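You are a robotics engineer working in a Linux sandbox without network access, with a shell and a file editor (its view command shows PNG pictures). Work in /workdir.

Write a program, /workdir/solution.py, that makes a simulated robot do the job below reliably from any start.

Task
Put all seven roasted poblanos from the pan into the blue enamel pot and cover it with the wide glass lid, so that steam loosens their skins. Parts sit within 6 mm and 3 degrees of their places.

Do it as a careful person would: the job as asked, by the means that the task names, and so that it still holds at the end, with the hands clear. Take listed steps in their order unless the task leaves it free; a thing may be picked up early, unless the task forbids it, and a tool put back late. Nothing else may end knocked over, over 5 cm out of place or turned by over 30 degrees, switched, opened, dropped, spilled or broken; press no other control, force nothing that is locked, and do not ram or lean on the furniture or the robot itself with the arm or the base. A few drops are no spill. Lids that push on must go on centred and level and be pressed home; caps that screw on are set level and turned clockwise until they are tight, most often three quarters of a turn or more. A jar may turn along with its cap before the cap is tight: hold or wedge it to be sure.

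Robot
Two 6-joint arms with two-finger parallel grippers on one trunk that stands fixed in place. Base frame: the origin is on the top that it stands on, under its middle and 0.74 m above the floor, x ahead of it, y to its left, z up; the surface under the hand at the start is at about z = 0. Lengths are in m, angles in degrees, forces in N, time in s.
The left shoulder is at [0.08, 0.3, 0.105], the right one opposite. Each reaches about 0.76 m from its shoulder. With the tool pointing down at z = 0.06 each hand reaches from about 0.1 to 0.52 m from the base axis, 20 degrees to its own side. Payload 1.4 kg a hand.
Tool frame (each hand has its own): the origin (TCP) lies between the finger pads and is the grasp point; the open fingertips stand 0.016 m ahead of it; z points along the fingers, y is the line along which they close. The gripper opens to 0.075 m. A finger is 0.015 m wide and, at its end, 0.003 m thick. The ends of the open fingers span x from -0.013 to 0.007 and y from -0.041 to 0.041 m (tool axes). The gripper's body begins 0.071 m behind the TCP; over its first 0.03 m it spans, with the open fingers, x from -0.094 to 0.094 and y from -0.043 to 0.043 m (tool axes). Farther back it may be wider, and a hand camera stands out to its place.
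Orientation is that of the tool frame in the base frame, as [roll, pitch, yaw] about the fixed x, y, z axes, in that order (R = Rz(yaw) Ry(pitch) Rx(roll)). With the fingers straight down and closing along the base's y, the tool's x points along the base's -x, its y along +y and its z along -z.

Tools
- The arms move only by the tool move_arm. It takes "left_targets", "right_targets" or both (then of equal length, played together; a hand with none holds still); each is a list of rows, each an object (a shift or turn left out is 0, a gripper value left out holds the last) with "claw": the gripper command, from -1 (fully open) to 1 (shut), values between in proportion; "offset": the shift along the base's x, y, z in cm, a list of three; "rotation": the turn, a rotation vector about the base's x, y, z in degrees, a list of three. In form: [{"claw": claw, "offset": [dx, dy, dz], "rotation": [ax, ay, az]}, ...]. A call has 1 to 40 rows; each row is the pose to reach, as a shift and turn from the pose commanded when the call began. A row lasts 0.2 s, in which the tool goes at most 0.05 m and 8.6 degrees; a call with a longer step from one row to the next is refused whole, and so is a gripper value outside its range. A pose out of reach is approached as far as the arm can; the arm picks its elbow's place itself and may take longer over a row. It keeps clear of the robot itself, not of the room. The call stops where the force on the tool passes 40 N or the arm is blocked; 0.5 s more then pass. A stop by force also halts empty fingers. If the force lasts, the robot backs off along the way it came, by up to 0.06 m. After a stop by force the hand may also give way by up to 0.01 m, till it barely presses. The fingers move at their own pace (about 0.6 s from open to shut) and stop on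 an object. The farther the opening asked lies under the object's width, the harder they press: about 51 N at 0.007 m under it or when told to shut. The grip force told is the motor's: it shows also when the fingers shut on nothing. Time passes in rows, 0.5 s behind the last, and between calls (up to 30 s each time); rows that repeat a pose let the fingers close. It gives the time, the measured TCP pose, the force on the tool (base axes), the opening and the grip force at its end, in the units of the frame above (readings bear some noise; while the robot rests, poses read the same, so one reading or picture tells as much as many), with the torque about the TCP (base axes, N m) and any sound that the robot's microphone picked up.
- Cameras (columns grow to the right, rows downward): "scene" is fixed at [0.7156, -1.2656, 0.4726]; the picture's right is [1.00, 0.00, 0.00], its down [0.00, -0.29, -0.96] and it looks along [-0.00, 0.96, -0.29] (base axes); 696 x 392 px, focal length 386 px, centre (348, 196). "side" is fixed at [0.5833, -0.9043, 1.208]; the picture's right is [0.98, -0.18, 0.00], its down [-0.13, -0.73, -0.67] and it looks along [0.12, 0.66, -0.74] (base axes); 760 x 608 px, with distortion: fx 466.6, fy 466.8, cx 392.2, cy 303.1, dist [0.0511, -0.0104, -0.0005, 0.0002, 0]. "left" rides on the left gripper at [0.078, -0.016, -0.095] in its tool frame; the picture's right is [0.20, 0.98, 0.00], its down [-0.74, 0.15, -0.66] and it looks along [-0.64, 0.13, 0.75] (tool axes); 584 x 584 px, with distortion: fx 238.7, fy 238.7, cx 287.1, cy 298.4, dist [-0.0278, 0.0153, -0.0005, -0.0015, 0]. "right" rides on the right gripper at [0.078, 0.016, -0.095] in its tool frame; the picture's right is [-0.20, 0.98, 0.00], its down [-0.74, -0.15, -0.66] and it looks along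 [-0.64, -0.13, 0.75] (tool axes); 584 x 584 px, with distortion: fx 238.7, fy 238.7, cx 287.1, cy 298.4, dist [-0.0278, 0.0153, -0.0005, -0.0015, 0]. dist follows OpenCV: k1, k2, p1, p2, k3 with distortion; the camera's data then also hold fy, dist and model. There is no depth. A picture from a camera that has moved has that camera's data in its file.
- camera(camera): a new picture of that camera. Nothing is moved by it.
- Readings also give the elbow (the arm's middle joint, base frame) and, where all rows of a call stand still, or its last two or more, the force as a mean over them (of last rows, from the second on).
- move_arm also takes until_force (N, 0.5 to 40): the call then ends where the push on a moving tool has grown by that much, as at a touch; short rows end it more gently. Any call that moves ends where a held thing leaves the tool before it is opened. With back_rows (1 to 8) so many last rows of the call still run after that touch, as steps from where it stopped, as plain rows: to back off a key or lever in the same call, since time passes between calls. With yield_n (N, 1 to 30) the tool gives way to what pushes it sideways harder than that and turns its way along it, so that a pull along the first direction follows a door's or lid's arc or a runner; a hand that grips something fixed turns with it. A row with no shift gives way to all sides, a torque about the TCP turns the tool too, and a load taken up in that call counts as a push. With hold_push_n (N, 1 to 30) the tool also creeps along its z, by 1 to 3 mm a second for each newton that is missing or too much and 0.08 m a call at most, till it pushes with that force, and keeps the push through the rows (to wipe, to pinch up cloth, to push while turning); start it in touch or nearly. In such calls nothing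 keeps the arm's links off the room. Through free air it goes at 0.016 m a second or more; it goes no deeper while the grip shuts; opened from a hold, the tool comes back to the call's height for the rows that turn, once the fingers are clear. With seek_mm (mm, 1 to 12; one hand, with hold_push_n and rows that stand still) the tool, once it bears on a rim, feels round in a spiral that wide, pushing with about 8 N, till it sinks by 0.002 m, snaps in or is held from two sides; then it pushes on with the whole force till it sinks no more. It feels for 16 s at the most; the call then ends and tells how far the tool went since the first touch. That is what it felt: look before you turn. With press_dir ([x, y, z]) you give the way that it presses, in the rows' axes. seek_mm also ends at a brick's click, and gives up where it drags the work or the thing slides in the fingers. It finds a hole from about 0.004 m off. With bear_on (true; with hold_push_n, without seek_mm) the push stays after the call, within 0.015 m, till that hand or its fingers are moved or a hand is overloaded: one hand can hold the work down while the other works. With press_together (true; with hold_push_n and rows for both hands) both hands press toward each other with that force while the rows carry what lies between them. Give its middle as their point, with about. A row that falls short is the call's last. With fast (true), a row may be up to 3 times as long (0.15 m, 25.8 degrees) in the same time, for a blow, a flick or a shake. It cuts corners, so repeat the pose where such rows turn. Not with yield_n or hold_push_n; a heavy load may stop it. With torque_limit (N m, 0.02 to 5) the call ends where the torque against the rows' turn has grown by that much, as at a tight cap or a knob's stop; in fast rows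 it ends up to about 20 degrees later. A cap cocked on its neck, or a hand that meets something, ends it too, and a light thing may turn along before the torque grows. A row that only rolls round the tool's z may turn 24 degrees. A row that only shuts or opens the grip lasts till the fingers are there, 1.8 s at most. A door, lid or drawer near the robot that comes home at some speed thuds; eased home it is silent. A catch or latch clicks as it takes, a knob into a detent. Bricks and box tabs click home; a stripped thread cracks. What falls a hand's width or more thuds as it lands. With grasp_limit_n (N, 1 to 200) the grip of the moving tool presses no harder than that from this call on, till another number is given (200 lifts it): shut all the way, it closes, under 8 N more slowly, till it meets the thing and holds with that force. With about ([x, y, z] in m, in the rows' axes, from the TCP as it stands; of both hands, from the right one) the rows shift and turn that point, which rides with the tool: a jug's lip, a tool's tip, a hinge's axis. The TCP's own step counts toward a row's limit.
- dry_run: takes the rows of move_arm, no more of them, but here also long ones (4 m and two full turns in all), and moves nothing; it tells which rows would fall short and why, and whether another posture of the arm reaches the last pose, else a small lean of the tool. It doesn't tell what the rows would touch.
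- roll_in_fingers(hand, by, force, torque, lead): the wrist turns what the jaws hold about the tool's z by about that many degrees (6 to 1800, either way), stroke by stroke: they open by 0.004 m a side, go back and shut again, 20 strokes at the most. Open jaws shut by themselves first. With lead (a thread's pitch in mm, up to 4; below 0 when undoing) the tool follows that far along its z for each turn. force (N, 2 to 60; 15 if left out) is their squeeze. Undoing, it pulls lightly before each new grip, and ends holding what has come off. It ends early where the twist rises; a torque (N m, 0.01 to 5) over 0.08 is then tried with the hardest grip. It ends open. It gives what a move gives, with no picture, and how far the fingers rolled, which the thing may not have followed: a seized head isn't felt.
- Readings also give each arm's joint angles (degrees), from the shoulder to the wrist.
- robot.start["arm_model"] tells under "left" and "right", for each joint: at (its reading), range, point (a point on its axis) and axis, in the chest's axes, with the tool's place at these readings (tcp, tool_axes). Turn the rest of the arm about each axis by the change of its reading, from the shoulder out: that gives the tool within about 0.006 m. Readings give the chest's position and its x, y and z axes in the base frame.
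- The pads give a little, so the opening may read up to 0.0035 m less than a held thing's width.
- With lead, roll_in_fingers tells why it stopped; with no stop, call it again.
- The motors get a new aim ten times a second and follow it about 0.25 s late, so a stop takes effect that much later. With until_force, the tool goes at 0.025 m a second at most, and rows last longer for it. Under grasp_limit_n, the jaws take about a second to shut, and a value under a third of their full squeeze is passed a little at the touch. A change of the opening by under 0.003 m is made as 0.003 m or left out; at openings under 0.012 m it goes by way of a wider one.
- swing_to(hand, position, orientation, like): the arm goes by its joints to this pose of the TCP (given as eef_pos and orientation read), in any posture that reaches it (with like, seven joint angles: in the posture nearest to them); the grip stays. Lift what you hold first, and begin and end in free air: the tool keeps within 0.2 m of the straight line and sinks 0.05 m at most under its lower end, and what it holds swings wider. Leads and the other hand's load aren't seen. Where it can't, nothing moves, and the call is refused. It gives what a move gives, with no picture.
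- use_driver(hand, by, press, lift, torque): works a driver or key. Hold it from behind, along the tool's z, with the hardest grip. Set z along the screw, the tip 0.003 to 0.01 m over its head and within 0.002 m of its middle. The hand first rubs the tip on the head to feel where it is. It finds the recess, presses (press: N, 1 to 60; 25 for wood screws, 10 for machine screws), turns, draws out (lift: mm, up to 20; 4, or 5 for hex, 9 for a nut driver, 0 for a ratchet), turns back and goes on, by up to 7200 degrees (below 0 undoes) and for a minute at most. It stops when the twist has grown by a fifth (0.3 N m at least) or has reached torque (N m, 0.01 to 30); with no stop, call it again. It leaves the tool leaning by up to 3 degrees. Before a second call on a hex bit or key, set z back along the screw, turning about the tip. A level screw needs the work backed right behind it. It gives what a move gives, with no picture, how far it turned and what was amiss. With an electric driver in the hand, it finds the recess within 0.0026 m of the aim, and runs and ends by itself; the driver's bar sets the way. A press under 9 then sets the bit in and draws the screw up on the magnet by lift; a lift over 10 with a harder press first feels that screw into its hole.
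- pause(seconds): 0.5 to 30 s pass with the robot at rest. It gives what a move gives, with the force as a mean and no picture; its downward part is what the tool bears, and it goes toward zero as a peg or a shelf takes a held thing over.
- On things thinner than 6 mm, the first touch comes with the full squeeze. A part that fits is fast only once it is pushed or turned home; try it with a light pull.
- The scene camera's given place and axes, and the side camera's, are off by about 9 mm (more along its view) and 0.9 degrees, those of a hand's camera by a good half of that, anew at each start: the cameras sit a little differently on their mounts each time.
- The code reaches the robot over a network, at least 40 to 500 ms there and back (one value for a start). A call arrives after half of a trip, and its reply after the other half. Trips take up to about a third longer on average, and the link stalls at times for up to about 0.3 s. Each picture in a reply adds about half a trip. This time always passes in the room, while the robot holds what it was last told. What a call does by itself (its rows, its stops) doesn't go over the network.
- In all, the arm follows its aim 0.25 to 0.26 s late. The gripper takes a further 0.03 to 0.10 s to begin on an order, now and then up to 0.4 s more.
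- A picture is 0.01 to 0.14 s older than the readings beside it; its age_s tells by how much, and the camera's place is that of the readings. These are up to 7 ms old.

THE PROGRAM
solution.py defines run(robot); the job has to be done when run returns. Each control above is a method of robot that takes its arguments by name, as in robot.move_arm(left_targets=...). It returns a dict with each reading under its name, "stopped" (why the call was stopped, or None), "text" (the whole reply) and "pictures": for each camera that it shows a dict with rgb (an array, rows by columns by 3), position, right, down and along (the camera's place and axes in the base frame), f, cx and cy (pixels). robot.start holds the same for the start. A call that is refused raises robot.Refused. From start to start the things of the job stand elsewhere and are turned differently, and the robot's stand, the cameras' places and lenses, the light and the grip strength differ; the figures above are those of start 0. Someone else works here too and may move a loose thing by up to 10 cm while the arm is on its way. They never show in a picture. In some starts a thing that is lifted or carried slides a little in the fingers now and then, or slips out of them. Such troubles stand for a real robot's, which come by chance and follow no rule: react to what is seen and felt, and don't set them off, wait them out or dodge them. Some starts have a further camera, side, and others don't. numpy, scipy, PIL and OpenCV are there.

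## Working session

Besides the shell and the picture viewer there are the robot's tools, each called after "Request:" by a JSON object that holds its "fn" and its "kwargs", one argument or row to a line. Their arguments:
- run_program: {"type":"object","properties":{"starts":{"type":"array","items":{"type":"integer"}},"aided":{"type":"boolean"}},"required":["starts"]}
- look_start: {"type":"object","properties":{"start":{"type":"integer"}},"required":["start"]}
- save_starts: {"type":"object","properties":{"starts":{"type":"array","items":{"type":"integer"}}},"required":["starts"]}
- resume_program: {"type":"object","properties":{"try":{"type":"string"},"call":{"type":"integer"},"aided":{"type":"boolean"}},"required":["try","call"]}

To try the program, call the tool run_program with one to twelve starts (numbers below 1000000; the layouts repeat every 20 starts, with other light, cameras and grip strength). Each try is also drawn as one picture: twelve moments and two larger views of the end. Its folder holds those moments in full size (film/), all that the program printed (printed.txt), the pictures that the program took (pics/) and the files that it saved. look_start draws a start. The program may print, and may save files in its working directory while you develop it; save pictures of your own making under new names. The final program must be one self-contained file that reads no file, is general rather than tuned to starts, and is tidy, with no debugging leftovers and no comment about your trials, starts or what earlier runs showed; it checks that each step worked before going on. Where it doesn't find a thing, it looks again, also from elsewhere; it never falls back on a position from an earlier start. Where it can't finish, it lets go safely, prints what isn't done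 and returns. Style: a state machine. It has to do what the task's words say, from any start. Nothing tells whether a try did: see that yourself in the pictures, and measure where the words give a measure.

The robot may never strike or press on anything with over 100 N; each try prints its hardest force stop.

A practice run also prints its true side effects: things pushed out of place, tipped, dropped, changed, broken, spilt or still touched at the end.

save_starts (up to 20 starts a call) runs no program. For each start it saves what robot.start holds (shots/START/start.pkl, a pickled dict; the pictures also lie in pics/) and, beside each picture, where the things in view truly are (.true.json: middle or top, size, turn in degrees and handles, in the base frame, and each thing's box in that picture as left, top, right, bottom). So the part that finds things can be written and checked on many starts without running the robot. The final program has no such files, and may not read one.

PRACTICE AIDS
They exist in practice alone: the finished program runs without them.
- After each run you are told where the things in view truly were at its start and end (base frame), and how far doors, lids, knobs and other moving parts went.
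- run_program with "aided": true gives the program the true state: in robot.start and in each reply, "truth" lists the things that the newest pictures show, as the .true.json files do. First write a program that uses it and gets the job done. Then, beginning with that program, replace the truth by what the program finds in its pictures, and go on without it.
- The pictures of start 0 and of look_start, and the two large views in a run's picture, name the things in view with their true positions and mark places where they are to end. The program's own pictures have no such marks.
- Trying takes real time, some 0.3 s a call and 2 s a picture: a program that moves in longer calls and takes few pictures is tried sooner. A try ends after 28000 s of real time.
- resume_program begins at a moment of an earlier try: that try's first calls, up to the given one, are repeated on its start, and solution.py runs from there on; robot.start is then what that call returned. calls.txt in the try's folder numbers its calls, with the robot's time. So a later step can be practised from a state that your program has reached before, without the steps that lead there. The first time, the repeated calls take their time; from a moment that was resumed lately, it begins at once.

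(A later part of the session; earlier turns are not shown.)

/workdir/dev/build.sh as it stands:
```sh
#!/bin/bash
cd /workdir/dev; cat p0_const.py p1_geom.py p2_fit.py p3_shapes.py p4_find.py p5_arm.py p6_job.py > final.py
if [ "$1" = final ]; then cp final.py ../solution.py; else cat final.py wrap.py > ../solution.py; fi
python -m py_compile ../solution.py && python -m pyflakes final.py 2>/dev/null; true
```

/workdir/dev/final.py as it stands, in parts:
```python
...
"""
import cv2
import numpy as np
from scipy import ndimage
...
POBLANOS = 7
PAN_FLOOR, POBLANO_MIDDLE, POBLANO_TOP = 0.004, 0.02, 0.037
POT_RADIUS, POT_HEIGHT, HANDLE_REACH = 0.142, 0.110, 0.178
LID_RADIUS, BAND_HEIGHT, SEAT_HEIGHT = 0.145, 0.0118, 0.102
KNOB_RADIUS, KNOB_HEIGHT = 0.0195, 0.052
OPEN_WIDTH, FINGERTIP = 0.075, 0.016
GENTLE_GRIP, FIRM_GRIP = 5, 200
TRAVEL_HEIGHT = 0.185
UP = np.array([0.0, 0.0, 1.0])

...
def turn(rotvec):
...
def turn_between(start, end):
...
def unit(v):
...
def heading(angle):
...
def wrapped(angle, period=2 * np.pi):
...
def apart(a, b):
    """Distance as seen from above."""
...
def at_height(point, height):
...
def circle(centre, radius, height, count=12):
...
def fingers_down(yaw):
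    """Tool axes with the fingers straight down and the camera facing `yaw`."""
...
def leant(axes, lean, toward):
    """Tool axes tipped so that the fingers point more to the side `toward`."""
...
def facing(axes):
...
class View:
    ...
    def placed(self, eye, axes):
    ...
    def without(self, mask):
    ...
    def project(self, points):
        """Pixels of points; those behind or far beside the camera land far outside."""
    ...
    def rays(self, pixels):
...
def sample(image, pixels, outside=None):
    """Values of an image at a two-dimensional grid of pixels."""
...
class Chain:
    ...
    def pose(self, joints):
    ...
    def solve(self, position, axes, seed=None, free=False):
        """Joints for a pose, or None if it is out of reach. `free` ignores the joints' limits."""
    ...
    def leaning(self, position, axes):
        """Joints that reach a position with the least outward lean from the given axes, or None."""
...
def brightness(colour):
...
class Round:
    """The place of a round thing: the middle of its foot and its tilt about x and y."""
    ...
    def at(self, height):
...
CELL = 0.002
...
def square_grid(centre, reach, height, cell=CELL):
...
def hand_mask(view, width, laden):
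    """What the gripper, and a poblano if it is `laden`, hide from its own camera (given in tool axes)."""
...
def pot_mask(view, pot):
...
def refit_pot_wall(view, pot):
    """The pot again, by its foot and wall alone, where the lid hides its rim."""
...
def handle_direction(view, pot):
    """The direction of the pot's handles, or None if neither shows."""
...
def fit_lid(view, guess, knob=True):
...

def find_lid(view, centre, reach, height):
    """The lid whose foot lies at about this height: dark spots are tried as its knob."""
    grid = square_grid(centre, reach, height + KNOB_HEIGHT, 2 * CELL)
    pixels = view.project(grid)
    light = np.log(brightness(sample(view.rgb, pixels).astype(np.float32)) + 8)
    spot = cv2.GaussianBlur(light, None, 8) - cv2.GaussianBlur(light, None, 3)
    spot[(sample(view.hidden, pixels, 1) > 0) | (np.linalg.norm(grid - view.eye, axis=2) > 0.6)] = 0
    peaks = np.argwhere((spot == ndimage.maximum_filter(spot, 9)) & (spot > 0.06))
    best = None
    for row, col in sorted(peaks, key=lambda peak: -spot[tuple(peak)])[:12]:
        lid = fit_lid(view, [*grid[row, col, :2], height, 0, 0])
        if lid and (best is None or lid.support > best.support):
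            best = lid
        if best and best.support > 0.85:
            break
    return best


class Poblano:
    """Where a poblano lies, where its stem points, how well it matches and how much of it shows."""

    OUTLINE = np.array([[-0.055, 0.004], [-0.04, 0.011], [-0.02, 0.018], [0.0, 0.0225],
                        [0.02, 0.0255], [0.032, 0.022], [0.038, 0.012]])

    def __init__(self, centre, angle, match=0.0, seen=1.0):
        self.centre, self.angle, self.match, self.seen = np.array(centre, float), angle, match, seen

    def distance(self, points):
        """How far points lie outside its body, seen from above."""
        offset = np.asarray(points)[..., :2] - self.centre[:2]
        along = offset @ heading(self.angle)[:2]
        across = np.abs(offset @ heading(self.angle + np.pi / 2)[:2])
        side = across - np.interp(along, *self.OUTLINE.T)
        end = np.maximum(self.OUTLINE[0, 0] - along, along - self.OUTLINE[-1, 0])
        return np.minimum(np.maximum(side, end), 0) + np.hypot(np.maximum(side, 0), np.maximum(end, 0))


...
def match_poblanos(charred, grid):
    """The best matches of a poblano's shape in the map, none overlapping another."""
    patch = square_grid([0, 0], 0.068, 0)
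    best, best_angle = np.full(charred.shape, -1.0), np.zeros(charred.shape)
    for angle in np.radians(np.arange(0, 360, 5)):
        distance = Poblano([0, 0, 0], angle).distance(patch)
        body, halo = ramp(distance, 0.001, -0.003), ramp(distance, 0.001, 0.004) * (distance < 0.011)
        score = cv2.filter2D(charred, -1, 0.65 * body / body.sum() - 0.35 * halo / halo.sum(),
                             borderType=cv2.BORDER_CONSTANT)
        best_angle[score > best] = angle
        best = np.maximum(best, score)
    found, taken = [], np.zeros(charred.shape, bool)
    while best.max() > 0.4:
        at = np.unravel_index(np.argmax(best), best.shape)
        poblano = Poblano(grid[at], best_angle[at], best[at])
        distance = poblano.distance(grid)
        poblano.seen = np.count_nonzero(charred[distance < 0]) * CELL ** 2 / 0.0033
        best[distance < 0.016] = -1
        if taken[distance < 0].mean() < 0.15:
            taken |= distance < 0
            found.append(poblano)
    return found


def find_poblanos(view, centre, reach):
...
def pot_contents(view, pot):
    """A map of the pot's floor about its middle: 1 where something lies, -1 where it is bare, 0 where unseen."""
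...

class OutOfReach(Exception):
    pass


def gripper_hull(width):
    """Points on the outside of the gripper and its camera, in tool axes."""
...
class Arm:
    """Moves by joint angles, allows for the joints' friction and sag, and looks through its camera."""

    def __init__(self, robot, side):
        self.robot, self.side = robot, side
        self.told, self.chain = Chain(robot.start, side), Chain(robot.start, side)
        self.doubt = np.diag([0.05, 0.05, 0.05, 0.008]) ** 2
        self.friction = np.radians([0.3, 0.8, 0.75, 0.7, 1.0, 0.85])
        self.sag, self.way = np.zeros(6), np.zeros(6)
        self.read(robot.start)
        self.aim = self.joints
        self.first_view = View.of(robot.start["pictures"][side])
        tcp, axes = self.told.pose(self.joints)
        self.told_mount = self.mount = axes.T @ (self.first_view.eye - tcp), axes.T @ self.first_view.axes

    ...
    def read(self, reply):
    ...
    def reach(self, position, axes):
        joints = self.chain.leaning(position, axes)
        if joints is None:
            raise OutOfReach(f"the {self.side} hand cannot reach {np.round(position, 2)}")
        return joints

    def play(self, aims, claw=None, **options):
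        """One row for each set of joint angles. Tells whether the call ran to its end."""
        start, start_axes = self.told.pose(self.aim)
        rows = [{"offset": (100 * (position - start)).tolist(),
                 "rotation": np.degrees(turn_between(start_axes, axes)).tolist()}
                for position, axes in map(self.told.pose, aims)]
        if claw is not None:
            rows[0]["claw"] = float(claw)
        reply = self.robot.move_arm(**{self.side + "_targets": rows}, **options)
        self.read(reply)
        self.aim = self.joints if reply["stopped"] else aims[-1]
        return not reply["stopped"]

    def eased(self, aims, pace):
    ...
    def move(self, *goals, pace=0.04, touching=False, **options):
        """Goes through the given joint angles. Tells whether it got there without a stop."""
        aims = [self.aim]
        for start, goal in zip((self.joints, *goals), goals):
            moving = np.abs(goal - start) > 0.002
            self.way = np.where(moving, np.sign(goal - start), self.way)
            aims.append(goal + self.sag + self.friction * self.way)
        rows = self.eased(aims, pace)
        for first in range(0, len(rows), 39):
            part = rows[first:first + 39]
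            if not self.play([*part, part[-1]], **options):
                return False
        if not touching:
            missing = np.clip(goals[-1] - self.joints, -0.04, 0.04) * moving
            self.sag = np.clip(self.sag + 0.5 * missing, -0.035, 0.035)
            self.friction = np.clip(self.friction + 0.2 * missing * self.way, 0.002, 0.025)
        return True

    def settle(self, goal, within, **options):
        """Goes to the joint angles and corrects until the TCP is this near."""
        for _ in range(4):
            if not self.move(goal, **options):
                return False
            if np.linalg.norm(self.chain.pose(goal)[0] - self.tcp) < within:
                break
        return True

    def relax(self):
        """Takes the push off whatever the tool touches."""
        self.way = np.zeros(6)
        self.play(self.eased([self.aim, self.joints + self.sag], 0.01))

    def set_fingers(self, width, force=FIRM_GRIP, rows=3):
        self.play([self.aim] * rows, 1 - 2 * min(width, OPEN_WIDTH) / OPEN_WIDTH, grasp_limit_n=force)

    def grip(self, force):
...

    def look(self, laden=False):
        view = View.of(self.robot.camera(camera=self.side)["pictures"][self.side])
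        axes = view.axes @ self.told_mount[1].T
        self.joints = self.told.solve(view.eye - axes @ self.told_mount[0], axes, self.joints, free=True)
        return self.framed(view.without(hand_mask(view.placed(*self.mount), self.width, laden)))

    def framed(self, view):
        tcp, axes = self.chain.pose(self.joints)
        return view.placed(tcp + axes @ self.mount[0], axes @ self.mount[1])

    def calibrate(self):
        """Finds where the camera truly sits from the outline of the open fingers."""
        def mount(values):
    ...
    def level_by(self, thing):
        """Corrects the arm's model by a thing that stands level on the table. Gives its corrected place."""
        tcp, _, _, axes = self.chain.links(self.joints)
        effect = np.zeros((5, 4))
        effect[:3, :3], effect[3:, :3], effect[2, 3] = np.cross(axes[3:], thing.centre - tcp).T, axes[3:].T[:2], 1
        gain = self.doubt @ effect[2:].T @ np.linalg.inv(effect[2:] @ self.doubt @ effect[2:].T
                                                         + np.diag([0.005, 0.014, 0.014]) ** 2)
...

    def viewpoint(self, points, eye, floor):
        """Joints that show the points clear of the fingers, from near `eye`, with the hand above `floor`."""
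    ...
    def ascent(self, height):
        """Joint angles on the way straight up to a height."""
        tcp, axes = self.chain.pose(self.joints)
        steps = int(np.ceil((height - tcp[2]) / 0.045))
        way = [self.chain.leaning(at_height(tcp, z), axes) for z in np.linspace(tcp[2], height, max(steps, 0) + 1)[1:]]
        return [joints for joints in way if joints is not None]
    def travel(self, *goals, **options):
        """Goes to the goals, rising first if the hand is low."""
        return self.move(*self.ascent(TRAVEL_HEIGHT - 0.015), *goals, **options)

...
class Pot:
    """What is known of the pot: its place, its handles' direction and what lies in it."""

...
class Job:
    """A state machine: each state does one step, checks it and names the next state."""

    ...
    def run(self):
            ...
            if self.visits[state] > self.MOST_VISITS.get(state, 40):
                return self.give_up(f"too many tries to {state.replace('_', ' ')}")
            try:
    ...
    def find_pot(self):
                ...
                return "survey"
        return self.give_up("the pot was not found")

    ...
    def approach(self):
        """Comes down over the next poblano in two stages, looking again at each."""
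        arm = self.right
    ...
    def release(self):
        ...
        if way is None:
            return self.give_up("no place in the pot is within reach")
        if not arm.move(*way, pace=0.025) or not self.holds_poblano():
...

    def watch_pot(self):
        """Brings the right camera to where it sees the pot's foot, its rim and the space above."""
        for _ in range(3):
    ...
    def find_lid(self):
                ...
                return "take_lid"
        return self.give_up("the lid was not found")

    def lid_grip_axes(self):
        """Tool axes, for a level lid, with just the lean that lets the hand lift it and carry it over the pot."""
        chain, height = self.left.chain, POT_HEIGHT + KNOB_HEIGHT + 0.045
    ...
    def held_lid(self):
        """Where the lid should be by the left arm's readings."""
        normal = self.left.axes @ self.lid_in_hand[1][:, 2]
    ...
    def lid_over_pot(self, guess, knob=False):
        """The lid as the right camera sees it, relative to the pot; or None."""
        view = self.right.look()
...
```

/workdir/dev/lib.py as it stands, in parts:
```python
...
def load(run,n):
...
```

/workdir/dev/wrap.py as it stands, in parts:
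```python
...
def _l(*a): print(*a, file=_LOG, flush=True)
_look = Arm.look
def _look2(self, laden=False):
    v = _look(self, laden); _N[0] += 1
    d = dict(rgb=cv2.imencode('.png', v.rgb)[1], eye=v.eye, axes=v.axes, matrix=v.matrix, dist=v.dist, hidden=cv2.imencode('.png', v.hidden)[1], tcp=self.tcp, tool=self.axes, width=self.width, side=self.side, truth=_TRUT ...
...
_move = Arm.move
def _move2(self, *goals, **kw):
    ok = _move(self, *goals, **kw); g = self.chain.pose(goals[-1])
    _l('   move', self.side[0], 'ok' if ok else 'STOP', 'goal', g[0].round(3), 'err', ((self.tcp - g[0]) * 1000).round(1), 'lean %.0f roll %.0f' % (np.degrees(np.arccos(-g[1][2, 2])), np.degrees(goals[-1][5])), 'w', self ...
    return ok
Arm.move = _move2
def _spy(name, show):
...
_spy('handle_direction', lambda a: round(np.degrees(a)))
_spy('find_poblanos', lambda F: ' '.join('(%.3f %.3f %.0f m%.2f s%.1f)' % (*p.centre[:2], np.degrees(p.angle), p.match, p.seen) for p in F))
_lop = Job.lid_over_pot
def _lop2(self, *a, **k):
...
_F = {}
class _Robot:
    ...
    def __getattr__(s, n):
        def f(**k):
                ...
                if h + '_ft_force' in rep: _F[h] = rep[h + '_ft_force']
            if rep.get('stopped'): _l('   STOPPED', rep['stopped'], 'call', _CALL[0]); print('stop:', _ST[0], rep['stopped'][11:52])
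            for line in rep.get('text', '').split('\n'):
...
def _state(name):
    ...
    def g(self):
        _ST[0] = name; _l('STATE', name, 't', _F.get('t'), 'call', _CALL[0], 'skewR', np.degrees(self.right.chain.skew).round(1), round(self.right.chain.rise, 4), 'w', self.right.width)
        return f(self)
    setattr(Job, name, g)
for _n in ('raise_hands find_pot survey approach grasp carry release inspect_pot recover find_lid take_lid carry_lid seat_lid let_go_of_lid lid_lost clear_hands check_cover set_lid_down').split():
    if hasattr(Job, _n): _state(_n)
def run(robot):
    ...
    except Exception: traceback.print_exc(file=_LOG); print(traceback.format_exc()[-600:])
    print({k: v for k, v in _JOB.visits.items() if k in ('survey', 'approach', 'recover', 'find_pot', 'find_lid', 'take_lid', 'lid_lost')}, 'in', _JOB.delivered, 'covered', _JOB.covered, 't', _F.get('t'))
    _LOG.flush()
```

```bash
cd /workdir/runs && grep -n "" 007_start7/dev.log | grep -A45 "STATE survey" | sed -n '90,150p' | cut -c1-250
```

```text
169:STATE grasp t 233.4 call 113 skewR [ 2.1  1.6 -0.3] -0.0097 w 0.0749
170:   move r ok goal [ 0.464 -0.118  0.031] err [1.  2.2 1. ] lean 12 roll -55 w 0.0749 F [7.4, 3.2, 0.7] call 114
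171:   move r ok goal [ 0.464 -0.118  0.015] err [-0.4  0.5  0.1] lean 12 roll -55 w 0.0749 F [-1.4, -0.2, 1.8] call 115
172:   move r ok goal [ 0.464 -0.118  0.009] err [0.3 0.3 3.6] lean 12 roll -55 w 0.0749 F [3.2, 1.4, 6.9] call 116
--
188:STATE survey t 263.4 call 127 skewR [ 2.1  1.4 -0.3] -0.0093 w 0.0749
189:   move r ok goal [ 0.27  -0.345  0.318] err [-4.3  3.1  5.1] lean 36 roll 96 w 0.0749 F [2.3, 0.9, 3.1] call 128
190:   look 35 right
191:      find_poblanos 
192:   move r ok goal [ 0.265 -0.234  0.317] err [ 4.2  1.  -5.7] lean 36 roll 98 w 0.0749 F [0.5, -1.5, 1.1] call 130
193:   look 36 right
194:      find_poblanos (0.540 -0.160 285 m0.77 s1.0)
195:STATE approach t 274.2 call 131 skewR [ 2.1  1.4 -0.3] -0.0093 w 0.0749
196:   move r ok goal [ 0.54  -0.16   0.105] err [ 4.9 -1.3  7. ] lean 8 roll 86 w 0.0749 F [2.8, -0.4, 1.7] call 132
197:   look 37 right
198:      find_poblanos (0.548 -0.138 275 m0.90 s1.0)
199:   move r ok goal [ 0.548 -0.138  0.067] err [ 0.4 -2.2 -0.5] lean 5 roll 98 w 0.0749 F [-0.8, -0.7, 1.3] call 134
200:   look 38 right
201:      find_poblanos (0.550 -0.136 275 m0.90 s1.0)
202:STATE grasp t 280.5 call 135 skewR [ 2.1  1.4 -0.3] -0.0093 w 0.0749
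203:   move r ok goal [ 0.55  -0.136  0.03 ] err [-1.7  0.1 -1.3] lean 3 roll 98 w 0.0749 F [-2.6, -0.6, 1.5] call 136
204:   move r ok goal [ 0.55  -0.136  0.014] err [-0.5 -1.   1.2] lean 0 roll 98 w 0.0749 F [-6.9, -1.9, -1.0] call 137
205:   move r ok goal [ 0.55  -0.136  0.008] err [ 0.7 -0.5  4. ] lean 0 roll 98 w 0.0749 F [7.3, 1.0, 6.9] call 138
206:STATE carry t 292.0 call 141 skewR [ 2.1  1.4 -0.3] -0.0093 w 0.0486
207:   move r ok goal [0.37  0.097 0.185] err [ -4.8  -0.6 -11.6] lean 20 roll 86 w 0.0486 F [3.8, 3.6, 1.1] call 142
208:   look 39 right
209:      find_pot (array([0.4027, 0.1349, 0.0023, 0.0015, 0.0034]), 0.8)
210:      handle_direction None
211:STATE release t 296.9 call 143 skewR [ 2.1  1.5 -0.2] -0.0097 w 0.0486
212:   move r ok goal [0.429 0.147 0.06 ] err [-0.9 -1.3  3.9] lean 20 roll 94 w 0.0486 F [3.0, 3.0, 0.2] call 144
213:   move r ok goal [0.429 0.147 0.185] err [ 4.4  1.  -5. ] lean 33 roll 94 w 0.0646 F [-0.5, -0.2, -2.5] call 146
214:STATE inspect_pot t 304.7 call 146 skewR [ 2.1  1.5 -0.2] -0.0097 w 0.0646
215:   move r ok goal [0.375 0.099 0.185] err [3.3 1.5 4.9] lean 20 roll 86 w 0.0745 F [5.4, 5.0, 2.8] call 147
216:   look 40 right
217:      find_pot (array([0.4032, 0.1346, 0.0021, 0.0014, 0.0043]), 0.82)
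218:      handle_direction None
219:STATE approach t 306.6 call 148 skewR [ 2.1  1.6 -0.1] -0.0101 w 0.0745
220:STATE survey t 306.6 call 148 skewR [ 2.1  1.6 -0.1] -0.0101 w 0.0745
221:   move r ok goal [ 0.269 -0.34   0.318] err [-6.5  5.   7.1] lean 36 roll 99 w 0.0745 F [0.8, 0.8, 2.6] call 149
222:   look 41 right
223:      find_poblanos 
224:   move r ok goal [ 0.264 -0.234  0.316] err [ 3.  -0.1 -4.5] lean 36 roll 98 w 0.0745 F [-1.2, -0.6, 1.2] call 151
225:   look 42 right
226:      find_poblanos 
227:   move r ok goal [ 0.164 -0.244  0.236] err [0.3 2.  4.2] lean 35 roll 37 w 0.0745 F [0.5, 0.4, 3.0] call 153
228:   look 43 right
229:      find_poblanos (0.188 -0.472 275 m0.62 s1.0) (0.274 -0.416 180 m0.48 s1.0) (0.338 -0.506 145 m0.44 s1.0) (0.254 -0.476 280 m0.43 s1.0)
230:STATE approach t 318.2 call 154 skewR [ 2.1  1.6 -0.1] -0.0101 w 0.0745
231:   move r ok goal [ 0.188 -0.472  0.105] err [-5.1 -1.6 -1.3] lean 0 roll 25 w 0.0745 F [-1.3, -0.3, 1.6] call 155
232:   look 44 right
233:      find_poblanos (0.240 -0.592 285 m0.44 s0.6) (0.180 -0.484 240 m0.42 s1.0)
234:STATE survey t 322.5 call 156 skewR [ 2.1  1.6 -0.1] -0.0101 w 0.0745
235:   move r ok goal [ 0.269 -0.342  0.318] err [-2.9  2.5 -1.5] lean 36 roll 97 w 0.0745 F [-0.6, -0.2, -3.5] call 157
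236:   look 45 right
237:      find_poblanos 
238:   move r ok goal [ 0.264 -0.234  0.317] err [ 2.1  1.8 -1.6] lean 36 roll 98 w 0.0745 F [-0.6, -2.4, 1.4] call 159
239:   look 46 right
240:      find_poblanos 
241:   move r ok goal [ 0.164 -0.244  0.236] err [0.1 0.1 3. ] lean 35 roll 37 w 0.0745 F [0.3, -1.4, 2.5] call 161
242:   look 47 right
243:      find_poblanos (0.186 -0.472 275 m0.63 s1.0) (0.272 -0.416 180 m0.46 s1.0) (0.254 -0.476 280 m0.44 s1.0) (0.338 -0.506 145 m0.43 s1.0)
```

```bash
cd /workdir/dev && cat > moved.py <<'EOF'
import pickle,glob,sys,numpy as np
# report things that jump between looks (aided runs)
for run in sorted(glob.glob('/workdir/runs/'+sys.argv[1]+'*')):
    last={}; out=[]
    pobs=[]
    for f in sorted(glob.glob(run+'/v*.pkl')):
        d=pickle.load(open(f,'rb'))
        for t in d['truth'] or []:
            n=t['name']; c=np.array(t['centre'])
            if 'poblano' in n:
                if c[2]<.04 and (d['pot'] is None or np.hypot(*(c-d['pot'])[:2])>.15):
                    if pobs and min(np.linalg.norm(c-p) for p in pobs)>.012 and int(f.split('/v')[-1][:3])>5: out.append((f.split('/')[-1][:-4],'poblano new at',c.tolist()))
                    pobs.append(c)
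            elif any(k in n for k in('enamel pot','glass lid','roasting pan')):
                if n in last and np.linalg.norm(c-last[n])>.008 and c[2]<.06: out.append((f.split('/')[-1][:-4],n,last[n].tolist(),c.tolist()))
                last[n]=c
    print(run.split('/')[-1]); [print('   ',o) for o in out]
EOF
python moved.py 007; python moved.py 006
```

```text
007_start0
007_start1
    ('v032_inspect_pot', 'poblano new at', [0.3, -0.217, 0.025])
007_start2
007_start6
    ('v019_inspect_pot', 'poblano new at', [0.458, -0.297, 0.021])
    ('v023_inspect_pot', 'poblano new at', [0.449, -0.255, 0.021])
007_start7
007_start8
006_start3
```

```bash
cd /workdir/dev && cp p5_arm.py old_p5.txt && cp p6_job.py old_p6.txt && python - <<'EOF'
import re
s=open('p5_arm.py').read()
def rep(a,b):
    global s
    assert s.count(a)==1,(a,s.count(a))
    s=s.replace(a,b)
rep('''class OutOfReach(Exception):
    pass
''','''class Trouble(Exception):
    """A move was stopped or cannot be made."""
''')
rep('''    def __init__(self, robot, side):
        self.robot, self.side = robot, side
''','''    def __init__(self, robot, side, travel_height):
        self.robot, self.side, self.travel_height = robot, side, travel_height
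''')
rep('''        self.doubt = np.diag([0.05, 0.05, 0.05, 0.008]) ** 2
''','''        self.doubt = np.eye(3) * 0.05 ** 2
''')
rep('''        self.aim = self.joints
        self.first_view''','''        self.aim = self.joints
        self.shut, self.taken_at, self.empty_sag = False, None, self.sag
        self.first_view''')
rep('raise OutOfReach(','raise Trouble(')
rep('''        """One row for each set of joint angles. Tells whether the call ran to its end."""''','''        """One row for each set of joint angles."""''')
rep('''        return not reply["stopped"]
''','''        if reply["stopped"]:
            raise Trouble(reply["stopped"])
''')
rep('''        """Goes through the given joint angles. Tells whether it got there without a stop."""
''','''        """Goes through the given joint angles and, in free air, learns from how far it fell short."""
        if not goals:
            return
''')
rep('''            if not self.play([*part, part[-1]], **options):
                return False
''','''            self.play([*part, part[-1]], **options)
''')
rep('''0.002, 0.025)
        return True
''','''0.002, 0.025)
''')
rep('''            if not self.move(goal, **options):
                return False
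            if np.linalg.norm(self.chain.pose(goal)[0] - self.tcp) < within:
                break
        return True
''','''            self.move(goal, **options)
            if np.linalg.norm(self.chain.pose(goal)[0] - self.tcp) < within:
                break

    def touch_down(self, place, axes):
        """Lowers the TCP in small steps, from 3 cm over a place, until the tool rests on something."""
        self.settle(self.reach(place + 0.03 * UP, axes), 0.004, pace=0.012)
        for height in place[2] + np.arange(0.023, -0.03, -0.007):
            before = self.tcp[2]
            self.move(self.reach(at_height(place, height), axes), pace=0.008, touching=True)
            if self.tcp[2] > max(before - 0.003, height + 0.005):
                break
        self.relax()
''')
a=s.index('    def set_fingers'); b=s.index('    def look(')
s=s[:a]+'''    def set_fingers(self, width, force=FIRM_GRIP):
        self.shut = width == 0
        self.play([self.aim] * 4, 1 - 2 * min(width, OPEN_WIDTH) / OPEN_WIDTH, grasp_limit_n=force)

    def grip(self, force):
        """Shuts the fingers and waits until they have come to rest."""
        if not self.shut:
            self.taken_at, self.empty_sag = self.joints, self.sag
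        for _ in range(6):
            before = self.width
            self.set_fingers(0.0, force)
            if abs(self.width - before) < 0.0008 and self.width < OPEN_WIDTH - 0.003:
                break

    def holds(self):
        return self.shut and 0.015 < self.width < 0.066

    def let_go(self):
        """Opens without a jolt and draws the fingers back."""
        self.sag = self.empty_sag
        self.relax()
        self.set_fingers(OPEN_WIDTH)
        self.move(self.reach(self.tcp - 0.06 * self.axes[:, 2], self.axes), pace=0.02)

    def put_back(self):
        """Sets what the fingers hold down where it was taken from."""
        place, axes = self.chain.pose(self.taken_at)
        self.travel(self.reach(at_height(place, self.travel_height), axes), pace=0.02)
        self.touch_down(place, axes)
        self.let_go()

'''+s[b:]
rep('''        return self.framed(view.without(hand_mask(view.placed(*self.mount), self.width, laden)))

    def framed(self, view):
        tcp, axes = self.chain.pose(self.joints)
        return view.placed(tcp + axes @ self.mount[0], axes @ self.mount[1])
''','''        view = view.without(hand_mask(view.placed(*self.mount), self.width, self.holds()))
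        return view.placed(self.tcp + self.axes @ self.mount[0], self.axes @ self.mount[1])
''')
rep('def look(self, laden=False):','def look(self):')
a=s.index('        effect = np.zeros((5, 4))'); b=s.index('    def viewpoint')
s=s[:a]+'''        effect = np.c_[np.cross(axes[3:], thing.centre - tcp), axes[3:, :2]].T
        tilting = effect[3:]
        gain = self.doubt @ tilting.T @ np.linalg.inv(tilting @ self.doubt @ tilting.T + np.eye(2) * 0.014 ** 2)
        change = -gain @ thing.values[3:]
        self.doubt += np.eye(3) * 0.003 ** 2 - gain @ tilting @ self.doubt
        self.chain.skew = self.chain.skew + change
        return Round(thing.values + effect @ change, thing.support)

'''+s[b:]
rep('''        return self.move(*self.ascent(TRAVEL_HEIGHT - 0.015), *goals, **options)''','''        self.move(*self.ascent(self.travel_height), *goals, **options)''')
rep('''        steps = int(np.ceil((height - tcp[2]) / 0.045))
''','''        steps = int(np.ceil((height - tcp[2] - 0.015) / 0.045))
''')
open('p5_arm.py','w').write(s)

s=open('p4_find.py').read()
rep('''    """Where a poblano lies, where its stem points, how well it matches and how much of it shows."""''','''    """Where a poblano lies, where its stem points and how well it matches."""''')
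rep('''match=0.0, seen=1.0):
        self.centre, self.angle, self.match, self.seen = np.array(centre, float), angle, match, seen''','''match=0.0):
        self.centre, self.angle, self.match = np.array(centre, float), angle, match''')
rep('''        poblano.seen = np.count_nonzero(charred[distance < 0]) * CELL ** 2 / 0.0033
''','')
a=s.index('def find_lid('); b=s.index('class Poblano')
s=s[:a]+'''def lid_guesses(view, pixel, pot_centre):
    """How a lid whose knob shows at this pixel may lie: on the table, on the pot or leaning on it."""
    ray = view.rays(pixel)[0]
    for height, slant, nearest, farthest in ((0.0, 0.0, 0.25, 1.0), (POT_HEIGHT, 0.0, 0.0, 0.16),
                                             (0.055, 0.42, 0.15, 0.32), (0.08, 0.62, 0.13, 0.28)):
        knob = view.eye + ray * (height + KNOB_HEIGHT * np.cos(slant) - view.eye[2]) / ray[2]
        outward = unit(at_height(knob - pot_centre, 0))
        tilt = slant * np.cross(UP, outward)
        if nearest <= apart(knob, pot_centre) <= farthest:
            yield [*(knob - KNOB_HEIGHT * turn(tilt)[:, 2]), *tilt[:2]]


def find_lid(view, centre, pot_centre):
    """The lid near a place: dark spots are tried as its knob."""
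    grid = square_grid(centre, 0.3, 0.08, 2 * CELL)
    pixels = view.project(grid)
    light = np.log(brightness(sample(view.rgb, pixels).astype(np.float32)) + 8)
    spot = cv2.GaussianBlur(light, None, 8) - cv2.GaussianBlur(light, None, 3)
    spot[(sample(view.hidden, pixels, 1) > 0) | (np.linalg.norm(grid - view.eye, axis=2) > 0.6)] = 0
    peaks = np.argwhere((spot == ndimage.maximum_filter(spot, 9)) & (spot > 0.06))
    best = None
    for row, col in sorted(peaks, key=lambda peak: -spot[tuple(peak)])[:12]:
        for guess in lid_guesses(view, pixels[row, col], pot_centre):
            lid = fit_lid(view, guess)
            if lid and (best is None or lid.support > best.support):
                best = lid
        if best and best.support > 0.85:
            break
    return best


'''+s[b:]
open('p4_find.py','w').write(s)

s=open('p0_const.py').read()
rep('GENTLE_GRIP, FIRM_GRIP = 5, 200\nTRAVEL_HEIGHT = 0.185\n','GENTLE_GRIP, FIRM_GRIP = 7, 200\nPOBLANO_TRAVEL, LID_TRAVEL = 0.185, 0.207\n')
rep('import cv2\n','from collections import Counter\nfrom itertools import product\n\nimport cv2\n')
open('p0_const.py','w').write(s)
EOF
cat > p6_job.py <<'EOF'


# ---------------------------------------------------------------- planning round the pot

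class Pot:
    """What is known of the pot: its place, its handles' direction and what lies in it."""

    def __init__(self, centre):
        self.centre, self.handles, self.contents = centre, None, None

    def clearance(self, points):
        """The least distance of points from the pot and its handles."""
        offset = points - self.centre
        at_handle = True if self.handles is None else np.abs(offset @ heading(self.handles + np.pi / 2)) < 0.06
        beside = apart(offset, [0, 0]) - np.where(at_handle, HANDLE_REACH, POT_RADIUS)
        above = offset[..., 2] - POT_HEIGHT
        return np.where(above > 0, np.hypot(np.maximum(beside, 0), above), beside).min(-1)

    @staticmethod
    def lowest(places, hull):
        """How low a body may go into the pot at places (from its middle) and keep off its wall and floor."""
        over_wall = apart(places[..., None, :] + hull, [0, 0]) > POT_RADIUS - 0.015
        return (np.where(over_wall, POT_HEIGHT + 0.012, 0.01) - hull[:, 2]).max(-1)


def plan_grasp(arm, poblano, others, pot):
    """Place and tool axes for taking a poblano across its shoulder, clear of the pot and the others; or None."""
    hull = gripper_hull(OPEN_WIDTH)
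    options = []
    for yaw, along, across in product((poblano.angle, poblano.angle + np.pi),
                                      np.radians([0, -12, 12, -24, 24, -34, 34]), np.radians([0, -10, 10, -20, 20])):
        axes = leant(leant(fingers_down(yaw), along, yaw), across, yaw + np.pi / 2)
        for aside in (0.0, -0.005, 0.005, -0.009, 0.009):
            place = poblano.centre + 0.003 * heading(poblano.angle) + aside * heading(yaw + np.pi / 2)
            points = place + hull @ axes.T
            room = pot.clearance(points)
            low = points[points[:, 2] < POBLANO_TOP + 0.005]
            crowding = sum(max(0, 0.004 - other.distance(low).min()) for other in others)
            if room > 0.006:
                cost = abs(along) + 3 * abs(across) + 30 * abs(aside) + 40 * max(0, 0.022 - room) + 80 * crowding
                options.append((cost, place, axes))
    least, plan = np.inf, None
    for cost, place, axes in sorted(options, key=lambda option: option[0]):
        if cost >= least:
            break
        joints = arm.chain.solve(place, axes)
        if joints is not None:
            cost += 0.02 * abs(joints[5]) + 0.05 * abs(joints[5] - arm.joints[5]) + 2 * max(0, abs(joints[5]) - 1.85)
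            if cost < least:
                least, plan = cost, (place, axes)
    return plan


def plan_release(arm, pot, held):
    """Joint angles down into the pot: to a free spot if there is one, near the wall, and as low as is safe."""
    every = np.s_[1::5, 1::5]
    places, patch = square_grid([0, 0], POT_RADIUS, 0)[every].reshape(-1, 3), square_grid([0, 0], 0.068, 0)
    hull = np.r_[gripper_hull(arm.width + 0.016), circle([0, 0], 1, 0) * [0.058, 0.026, 0]]
    spots = []
    for yaw in arm.chain.bearing(pot.centre) + np.radians(np.arange(-100, 101, 20)):
        fingers = (np.abs(patch @ heading(yaw)) < 0.018) & (np.abs(patch @ heading(yaw + np.pi / 2)) < 0.04)
        footprint = ((Poblano([0, 0, 0], yaw + held).distance(patch) < 0.004) | fingers).astype(np.float32)
        overlap = cv2.filter2D(np.maximum(pot.contents, 0), -1, footprint / footprint.sum(),
                               borderType=cv2.BORDER_CONSTANT)[every].ravel()
        floor = np.where(overlap < 0.02, 0.028, 0.062)
        cost = 20 * overlap - 22 * apart(places, [0, 0]) + 0.1 * abs(yaw - facing(arm.axes))
        heights = np.maximum(floor, pot.lowest(places, hull @ fingers_down(yaw).T))
        spots += [(cost[i] + 50 * heights[i], cost[i], heights[i], places[i], yaw) for i in np.flatnonzero(heights < 0.1)]
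    least, way = np.inf, None
    for estimate, cost, height, place, yaw in sorted(spots, key=lambda spot: spot[0])[:60]:
        if estimate >= least:
            break
        joints = []
        for z in np.r_[POBLANO_TRAVEL, 0.15, 0.12, np.arange(height + 0.04, height - 0.001, -0.01).clip(max=0.12)]:
            step = arm.chain.leaning(pot.centre + at_height(place, z), fingers_down(yaw))
            if step is None or z < pot.lowest(place, hull @ arm.chain.pose(step)[1].T) - 0.001:
                break
            joints.append(step)
            if cost + 50 * z < least:
                least, way = cost + 50 * z, list(joints)
    return way


def tilt_of(normal):
    axis = np.cross(UP, normal)
    return (unit(axis) * np.arctan2(np.linalg.norm(axis), normal[2]))[:2]


def is_seated(lid):
    return apart(lid.centre, [0, 0]) < 0.0052 and lid.centre[2] < SEAT_HEIGHT + 0.0035 and lid.slant < 0.026


# ---------------------------------------------------------------- the job

class Job:
    """A state machine: each state does one step, checks it and names the next state."""

    POBLANO_AREAS = [(0.39, -0.28), (0.42, -0.14), (0.26, -0.3), (0.36, -0.42), (0.22, -0.1), (0.5, -0.3)]
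    POT_AREAS = [(0.33, 0.05), (0.33, -0.1), (0.3, 0.2), (0.45, 0.0), (0.22, 0.0)]
    LID_AREAS = [(0.4, 0.41), (0.35, 0.28), (0.3, 0.5), (0.45, 0.2), (0.3, 0.1)]
    MOST_VISITS = {"survey": 60, "approach": 60, "recover": 20, "watch_pot": 12, "find_lid": 12, "recover_lid": 8}

    def __init__(self, robot):
        self.robot = robot
        self.left, self.right = Arm(robot, "left", LID_TRAVEL), Arm(robot, "right", POBLANO_TRAVEL)
        self.visits = Counter()
        self.pot = self.pot_seen = None
        self.pan, self.areas, self.searches = None, [], 0
        self.waiting, self.target, self.plan = [], None, None
        self.lid = self.lid_place = self.lid_in_hand = self.lid_seen = None
        self.delivered, self.covering, self.covered = 0, False, False

    def run(self):
        state = "raise_hands"
        while state:
            self.visits[state] += 1
            if self.visits[state] > self.MOST_VISITS.get(state, 40):
                state = self.give_up(f"too many tries to {state.replace('_', ' ')}")
                break
            try:
                state = getattr(self, state)()
            except (Trouble, self.robot.Refused):
                state = "recover_lid" if self.covering else "recover"

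    def give_up(self, reason):
        for arm in (self.right, self.left):
            for _ in range(3):
                try:
                    if arm.holds():
                        arm.put_back()
                    arm.travel()
                    break
                except (Trouble, self.robot.Refused):
                    continue
        print(f"Not done, because {reason}: {self.delivered} of {POBLANOS} poblanos are known to be in the pot, "
              f"and it is {'' if self.covered else 'not '}covered.")

    # ------------------------------------------------------------ getting ready

    def raise_hands(self):
        for arm in (self.left, self.right):
            arm.move(*arm.ascent(0.23), pace=0.03, claw=-1)
        self.left.move(self.lid_viewpoint(self.LID_AREAS[0]))
        self.left.calibrate()
        self.right.move(self.pot_viewpoint(self.POT_AREAS[0]))
        self.right.calibrate()
        return "find_pot"

    def pot_viewpoint(self, place):
        eye = at_height(place, 0.34) - 0.16 * heading(self.right.chain.bearing(place))
        return self.right.viewpoint(circle(place, 0.18, POT_HEIGHT), eye, 0.18)

    def find_pot(self):
        for place in ([self.pot.centre] if self.pot else []) + self.POT_AREAS:
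            self.right.travel(self.pot_viewpoint(place))
            if self.note_pot():
                return "watch_pot" if self.covering else "carry" if self.right.holds() else "approach"
        return self.give_up("the pot was not found")

    def note_pot(self):
        """Looks at the pot with the right camera. Tells whether it is there."""
        view = self.right.look()
        seen = find_pot(view, self.pot.centre if self.pot else None)
        if seen is None:
            return False
        self.pot = self.pot or Pot(seen.centre)
        handles = handle_direction(view, seen)
        if handles is not None:
            self.pot.handles = handles
        if not self.right.holds():
            self.pot.contents = pot_contents(view, seen)
        self.pot.centre = self.right.level_by(seen).centre
        return True

    # ------------------------------------------------------------ the poblanos

    def poblanos_near(self, place, reach):
        view = self.right.look()
        view = view.without(pot_mask(view, Round([*self.pot.centre, 0, 0])))
        return [poblano for poblano in find_poblanos(view, place, reach)
                if apart(poblano.centre, self.pot.centre) > POT_RADIUS]

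    def survey(self):
        """Looks for poblanos outside the pot: where they are likely, and everywhere while some are missing."""
        if not self.areas:
            self.searches += 1
            if self.searches > (1 if self.delivered >= POBLANOS else 3):
                self.covering = True
                return "watch_pot"
            if self.pan is not None:
                self.areas += [self.pan, self.pot.centre + 0.2 * unit(self.pan - self.pot.centre)]
            if self.delivered < POBLANOS:
                self.areas += self.POBLANO_AREAS
        place = self.areas.pop(0)
        self.right.travel(self.right.viewpoint(circle(place, 0.19, POBLANO_MIDDLE), at_height(place, 0.36), 0.21))
        self.waiting = [poblano for poblano in self.poblanos_near(place, 0.26) if poblano.match > 0.7]
        if self.pan is None and len(self.waiting) > 2:
            self.pan = np.mean([poblano.centre for poblano in self.waiting], axis=0)
        return "approach"

    def approach(self):
        """Comes down over the next poblano in two stages, looking again at each."""
        arm = self.right
        if not self.waiting:
            return "survey"
        target = max(self.waiting, key=lambda poblano: poblano.match)
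        self.waiting.remove(target)
        plan, distance = plan_grasp(arm, target, self.waiting, self.pot), 0.085
        for _ in range(7):
            if plan is None:
                return "approach"
            place, axes = plan
            above = place - distance * axes[:, 2]
            hover = arm.reach(above, axes)
            if apart(above, arm.tcp) > 0.09 or abs(hover[5] - arm.joints[5]) > 0.6:
                arm.travel(arm.reach(at_height(above, POBLANO_TRAVEL - 0.015), axes), hover)
            else:
                arm.move(hover, pace=0.02)
            others = self.poblanos_near(target.centre, 0.16)
            clear = [poblano for poblano in others if poblano.match > 0.66]
            if not clear:
                return "survey"
            target = min(clear, key=lambda poblano: apart(poblano.centre, target.centre))
            others.remove(target)
            self.waiting = [poblano for poblano in self.waiting if apart(poblano.centre, target.centre) > 0.035]
            plan = plan_grasp(arm, target, others, self.pot)
            if plan is not None:
                shift, twist = apart(plan[0], place), np.linalg.norm(turn_between(axes, plan[1]))
                if distance < 0.05 and shift < 0.012 and twist < 0.3:
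                    self.target, self.plan = target, plan
                    return "grasp"
                distance = 0.047 if shift < 0.03 and twist < 0.5 else 0.085
        return "approach"

    def grasp(self):
        """Puts the fingertips lightly down on both sides of the poblano and shuts them gently on its widest part."""
        arm, (place, axes) = self.right, self.plan
        height = PAN_FLOOR - (gripper_hull(OPEN_WIDTH) @ axes[2]).min()
        for shift in (0.0, 0.008):
            arm.touch_down(at_height(place, height) + shift * heading(self.target.angle), axes)
            error = arm.tcp[2] - height
            if error > 0.015:
                return "recover"
            arm.chain.rise -= 0.8 * error
            if abs(error) > 0.006:
                arm.move(*arm.ascent(0.1), pace=0.025)
                self.waiting.append(Poblano(self.target.centre, self.target.angle, 1.0))
                return "approach"
            arm.grip(GENTLE_GRIP)
            if shift or not 0.037 < arm.width < 0.047:
                break
            arm.set_fingers(OPEN_WIDTH)
        return "carry" if arm.holds() else "recover"

    def over_pot(self):
        arm = self.right
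        bearing = arm.chain.bearing(self.pot.centre)
        roll = np.clip(wrapped(facing(arm.axes) - bearing), -1.6, 1.6)
        return arm.reach(self.pot.centre - 0.045 * heading(bearing) + POBLANO_TRAVEL * UP, fingers_down(bearing + roll))

    def carry(self):
        expected = self.pot.centre
        self.right.travel(self.over_pot(), pace=0.028)
        if not self.right.holds():
            return "recover"
        if not self.note_pot():
            return "find_pot"
        return "release" if apart(expected, self.pot.centre) < 0.04 else "carry"

    def release(self):
        arm = self.right
        way = plan_release(arm, self.pot, wrapped(self.target.angle - facing(self.plan[1])))
        if way is None:
            return self.give_up("no place in the pot is within reach")
        arm.move(*way, pace=0.025)
        if not arm.holds():
            return "recover"
        arm.set_fingers(arm.width + 0.016, GENTLE_GRIP)
        self.delivered += 1
        self.areas, self.searches = [], 0
        arm.move(*way[-2::-1], pace=0.03)
        return "inspect_pot"

    def inspect_pot(self):
        self.right.travel(self.over_pot(), claw=-1, grasp_limit_n=FIRM_GRIP)
        return "approach" if self.note_pot() else "find_pot"

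    def recover(self):
        """After a stop, a missed grip or a slip: carries on if the poblano is still held, else looks for it."""
        arm = self.right
        if arm.shut:
            arm.grip(GENTLE_GRIP)
            if arm.holds():
                return "carry"
            if apart(arm.tcp, self.pot.centre) < POT_RADIUS - 0.05:
                self.delivered += 1
            arm.set_fingers(0.05)
        self.waiting, self.areas, self.searches = [], [arm.tcp], 0
        arm.travel()
        arm.set_fingers(OPEN_WIDTH)
        return "find_pot"

    # ------------------------------------------------------------ the lid

    def watch_pot(self):
        """Brings the right camera to where it sees the pot's foot, its rim and the space above."""
        centre = self.pot.centre
        points = np.r_[circle(centre, LID_RADIUS, 0.15), circle(centre, POT_RADIUS, 0)]
        self.right.travel(self.right.viewpoint(points, at_height(centre, 0.33) - 0.32 * heading(1.4), 0.22))
        self.pot_seen = find_pot(self.right.look(), centre)
        if self.pot_seen is None:
            return "find_pot"
        self.pot.centre = self.pot_seen.centre
        if apart(centre, self.pot.centre) > 0.04:
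            return "watch_pot"
        return "seat_lid" if self.left.holds() else "find_lid"

    def lid_viewpoint(self, place):
        eye = at_height(place, 0.33) - 0.22 * heading(self.left.chain.bearing(place))
        return self.left.viewpoint(circle(place, 0.2, 0.04), eye, 0.19)

    def find_lid(self):
        for place in ([self.lid.centre] if self.lid else []) + self.LID_AREAS + [self.pot.centre]:
            self.left.travel(self.lid_viewpoint(place))
            lid = find_lid(self.left.look(), place, self.pot.centre)
            if lid:
                on_table = lid.slant < 0.14 and lid.centre[2] < 0.03
                self.lid = self.left.level_by(lid) if on_table else lid
                if on_table or self.lid_place is None:
                    self.lid_place = self.lid.centre
                return "take_lid"
        return self.give_up("the lid was not found")

    def lid_grip_axes(self):
        """Tool axes, for a level lid, with just the lean that lets the hand lift it and carry it over the pot."""
        chain = self.left.chain
        places = [at_height(place, LID_TRAVEL) for place in (self.lid.centre, self.lid_place, self.pot.centre)]
        lean = max(np.arccos(-chain.pose(self.left.reach(place, fingers_down(chain.bearing(place))))[1][2, 2])
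                   for place in places)
        bearing = chain.bearing(self.lid.centre)
        return leant(fingers_down(bearing), max(lean + 0.06, 0.3), bearing)

    def take_lid(self):
        """Brings the fingers round the knob in three stages, looking again at each, and shuts them."""
        arm, upright, distance = self.left, self.lid_grip_axes(), 0.1
        for _ in range(9):
            axes, knob = self.lid.tilt @ upright, self.lid.at(KNOB_HEIGHT + 0.002)
            arm.move(arm.reach(knob - distance * axes[:, 2], axes), pace=0.04 if distance > 0.05 else 0.012)
            lid = fit_lid(arm.look(), self.lid.values)
            if lid is None:
                return "find_lid"
            self.lid, seen = lid, lid.at(KNOB_HEIGHT + 0.002)
            if distance == 0 and np.linalg.norm(seen - arm.tcp) < 0.004:
                arm.grip(FIRM_GRIP)
                self.lid_in_hand = arm.axes.T @ (lid.at(KNOB_HEIGHT) - arm.tcp), arm.axes.T @ lid.tilt
                return "lift_lid" if arm.holds() else "recover_lid"
            if np.linalg.norm(seen - knob) < 0.015:
                distance = 0.04 if distance > 0.05 else 0
            else:
                distance = 0.1
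        return "find_lid"

    def held_lid(self):
        """Where the lid should be by the left arm's readings."""
        normal = self.left.axes @ self.lid_in_hand[1][:, 2]
        return Round([*(self.left.tcp + self.left.axes @ self.lid_in_hand[0] - KNOB_HEIGHT * normal),
                      *tilt_of(normal)])

    def lid_over(self, place):
        """Joints that hold the lid level over a place, higher than the pot."""
        arm = self.left
        axes = self.held_lid().tilt.T @ arm.axes
        axes = turn((arm.chain.bearing(place) - facing(axes)) * UP) @ axes
        return arm.reach(at_height(place, LID_TRAVEL) - axes @ self.lid_in_hand[0], axes)

    def lift_lid(self):
        """Lifts the lid and holds it beside the pot."""
        arm = self.left
        arm.move(*arm.ascent(min(arm.tcp[2] + 0.04, LID_TRAVEL)), pace=0.012)
        arm.settle(self.lid_over(self.held_lid().centre), 0.008, pace=0.02)
        if apart(self.held_lid().centre, self.lid_place) > 0.03:
            arm.move(self.lid_over(self.lid_place), pace=0.02)
        return "watch_pot" if arm.holds() else "recover_lid"

    def lid_on_pot(self, guess, knob=False):
        """The lid as the right camera sees it, relative to the pot; or None."""
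        view = self.right.look()
        pot, lid = refit_pot_wall(view, self.pot_seen), fit_lid(view, guess, knob)
        if pot is None or lid is None:
            return None
        self.pot_seen, self.lid_seen = pot, lid
        return Round([*((lid.centre - pot.centre) @ pot.tilt), *tilt_of(lid.tilt[:, 2] @ pot.tilt)])

    def seat_lid(self):
        """Carries the lid over the pot, centres and levels it by sight and lowers it until it is home."""
        arm, views_apart = self.left, np.zeros(5)
        arm.move(self.lid_over(self.pot.centre), pace=0.02)
        for _ in range(14):
            held = self.held_lid()
            lid = self.lid_on_pot(held.values + views_apart)
            if lid is None or not arm.holds():
                break
            if is_seated(lid):
                return "let_go_of_lid"
            views_apart = self.lid_seen.values - held.values
            off, edge = apart(lid.centre, [0, 0]), lid.centre[2] - LID_RADIUS * lid.slant
            if off < 0.002 and lid.slant < 0.03 or edge < POT_HEIGHT + 0.001 and off < 0.007:
                height = SEAT_HEIGHT - 0.01
            else:
                height = POT_HEIGHT + (0.012 if off < 0.03 and lid.slant < 0.1 else 0.03)
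            goal = held.centre + lid.tilt.T @ (arm.tcp - held.centre) + height * UP - lid.centre
            arm.move(arm.reach(goal, lid.tilt.T @ arm.axes), pace=0.008, touching=height < POT_HEIGHT)
        return "recover_lid"

    def let_go_of_lid(self):
        self.lid = self.held_lid()
        self.left.let_go()
        self.left.travel(self.lid_viewpoint(self.LID_AREAS[0]))
        return "check_cover"

    def check_cover(self):
        lid = self.lid_on_pot(self.lid_seen.values, knob=True)
        if lid is None or not is_seated(lid):
            return "find_lid"
        self.covered = True
        return None if self.delivered >= POBLANOS else self.give_up("no further poblano was found")

    def recover_lid(self):
        """After a stop or a slip: carries on while the lid is held, takes it anew if that did not help."""
        arm = self.left
        if arm.shut:
            arm.grip(FIRM_GRIP)
            if arm.holds() and self.visits["recover_lid"] % 2:
                return "lift_lid"
            if arm.holds():
                arm.put_back()
            else:
                self.lid = self.held_lid()
                arm.let_go()
        return "find_lid" if self.pot_seen else "watch_pot"


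def run(robot):
    Job(robot).run()
EOF
python - <<'EOF'
s=open('/workdir/dev/wrap.py').read()
s=s.replace("def _look2(self, laden=False):\n    v = _look(self, laden)","def _look2(self):\n    v = _look(self)")
s=s.replace("    ok = _move(self, *goals, **kw); g = self.chain.pose(goals[-1])\n","    if not goals: return\n    ok = True\n    try: _move(self, *goals, **kw)\n    except Trouble as e: ok = e\n    g = self.chain.pose(goals[-1])\n")
s=s.replace("'ok' if ok else 'STOP'","'ok' if ok is True else 'STOP'").replace("    return ok\nArm.move","    if ok is not True: raise ok\nArm.move")
s=s.replace(" m%.2f s%.1f)' % (*p.centre[:2], np.degrees(p.angle), p.match, p.seen)"," m%.2f)' % (*p.centre[:2], np.degrees(p.angle), p.match)")
s=s.replace("lid_over_pot","lid_on_pot")
s=s.replace("find_lid take_lid carry_lid seat_lid let_go_of_lid lid_lost clear_hands check_cover set_lid_down","watch_pot find_lid take_lid lift_lid seat_lid let_go_of_lid recover_lid check_cover pull_clear")
s=s.replace("'take_lid', 'lid_lost')","'take_lid', 'recover_lid', 'seat_lid', 'pull_clear')")
s=s.replace("        return f(self)\n","        try: return f(self)\n        except Exception as e: _l('   EXC', repr(e)[:150]); raise\n")
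s=s.replace("'w', self.right.width)","'w', self.right.width, 'gf', _F.get('rg'), 'in', self.delivered)")
s=s.replace("            if rep.get('stopped')","            if 'right_grip_force' in rep: _F['rg'] = rep['right_grip_force']\n            if rep.get('stopped')")
open('/workdir/dev/wrap.py','w').write(s)
EOF
./build.sh; python -c "import pyflakes" ; grep -n TRAVEL_HEIGHT final.py
```

```text
Traceback (most recent call last):
  File "<string>", line 1, in <module>
    import pyflakes
ModuleNotFoundError: No module named 'pyflakes'
```

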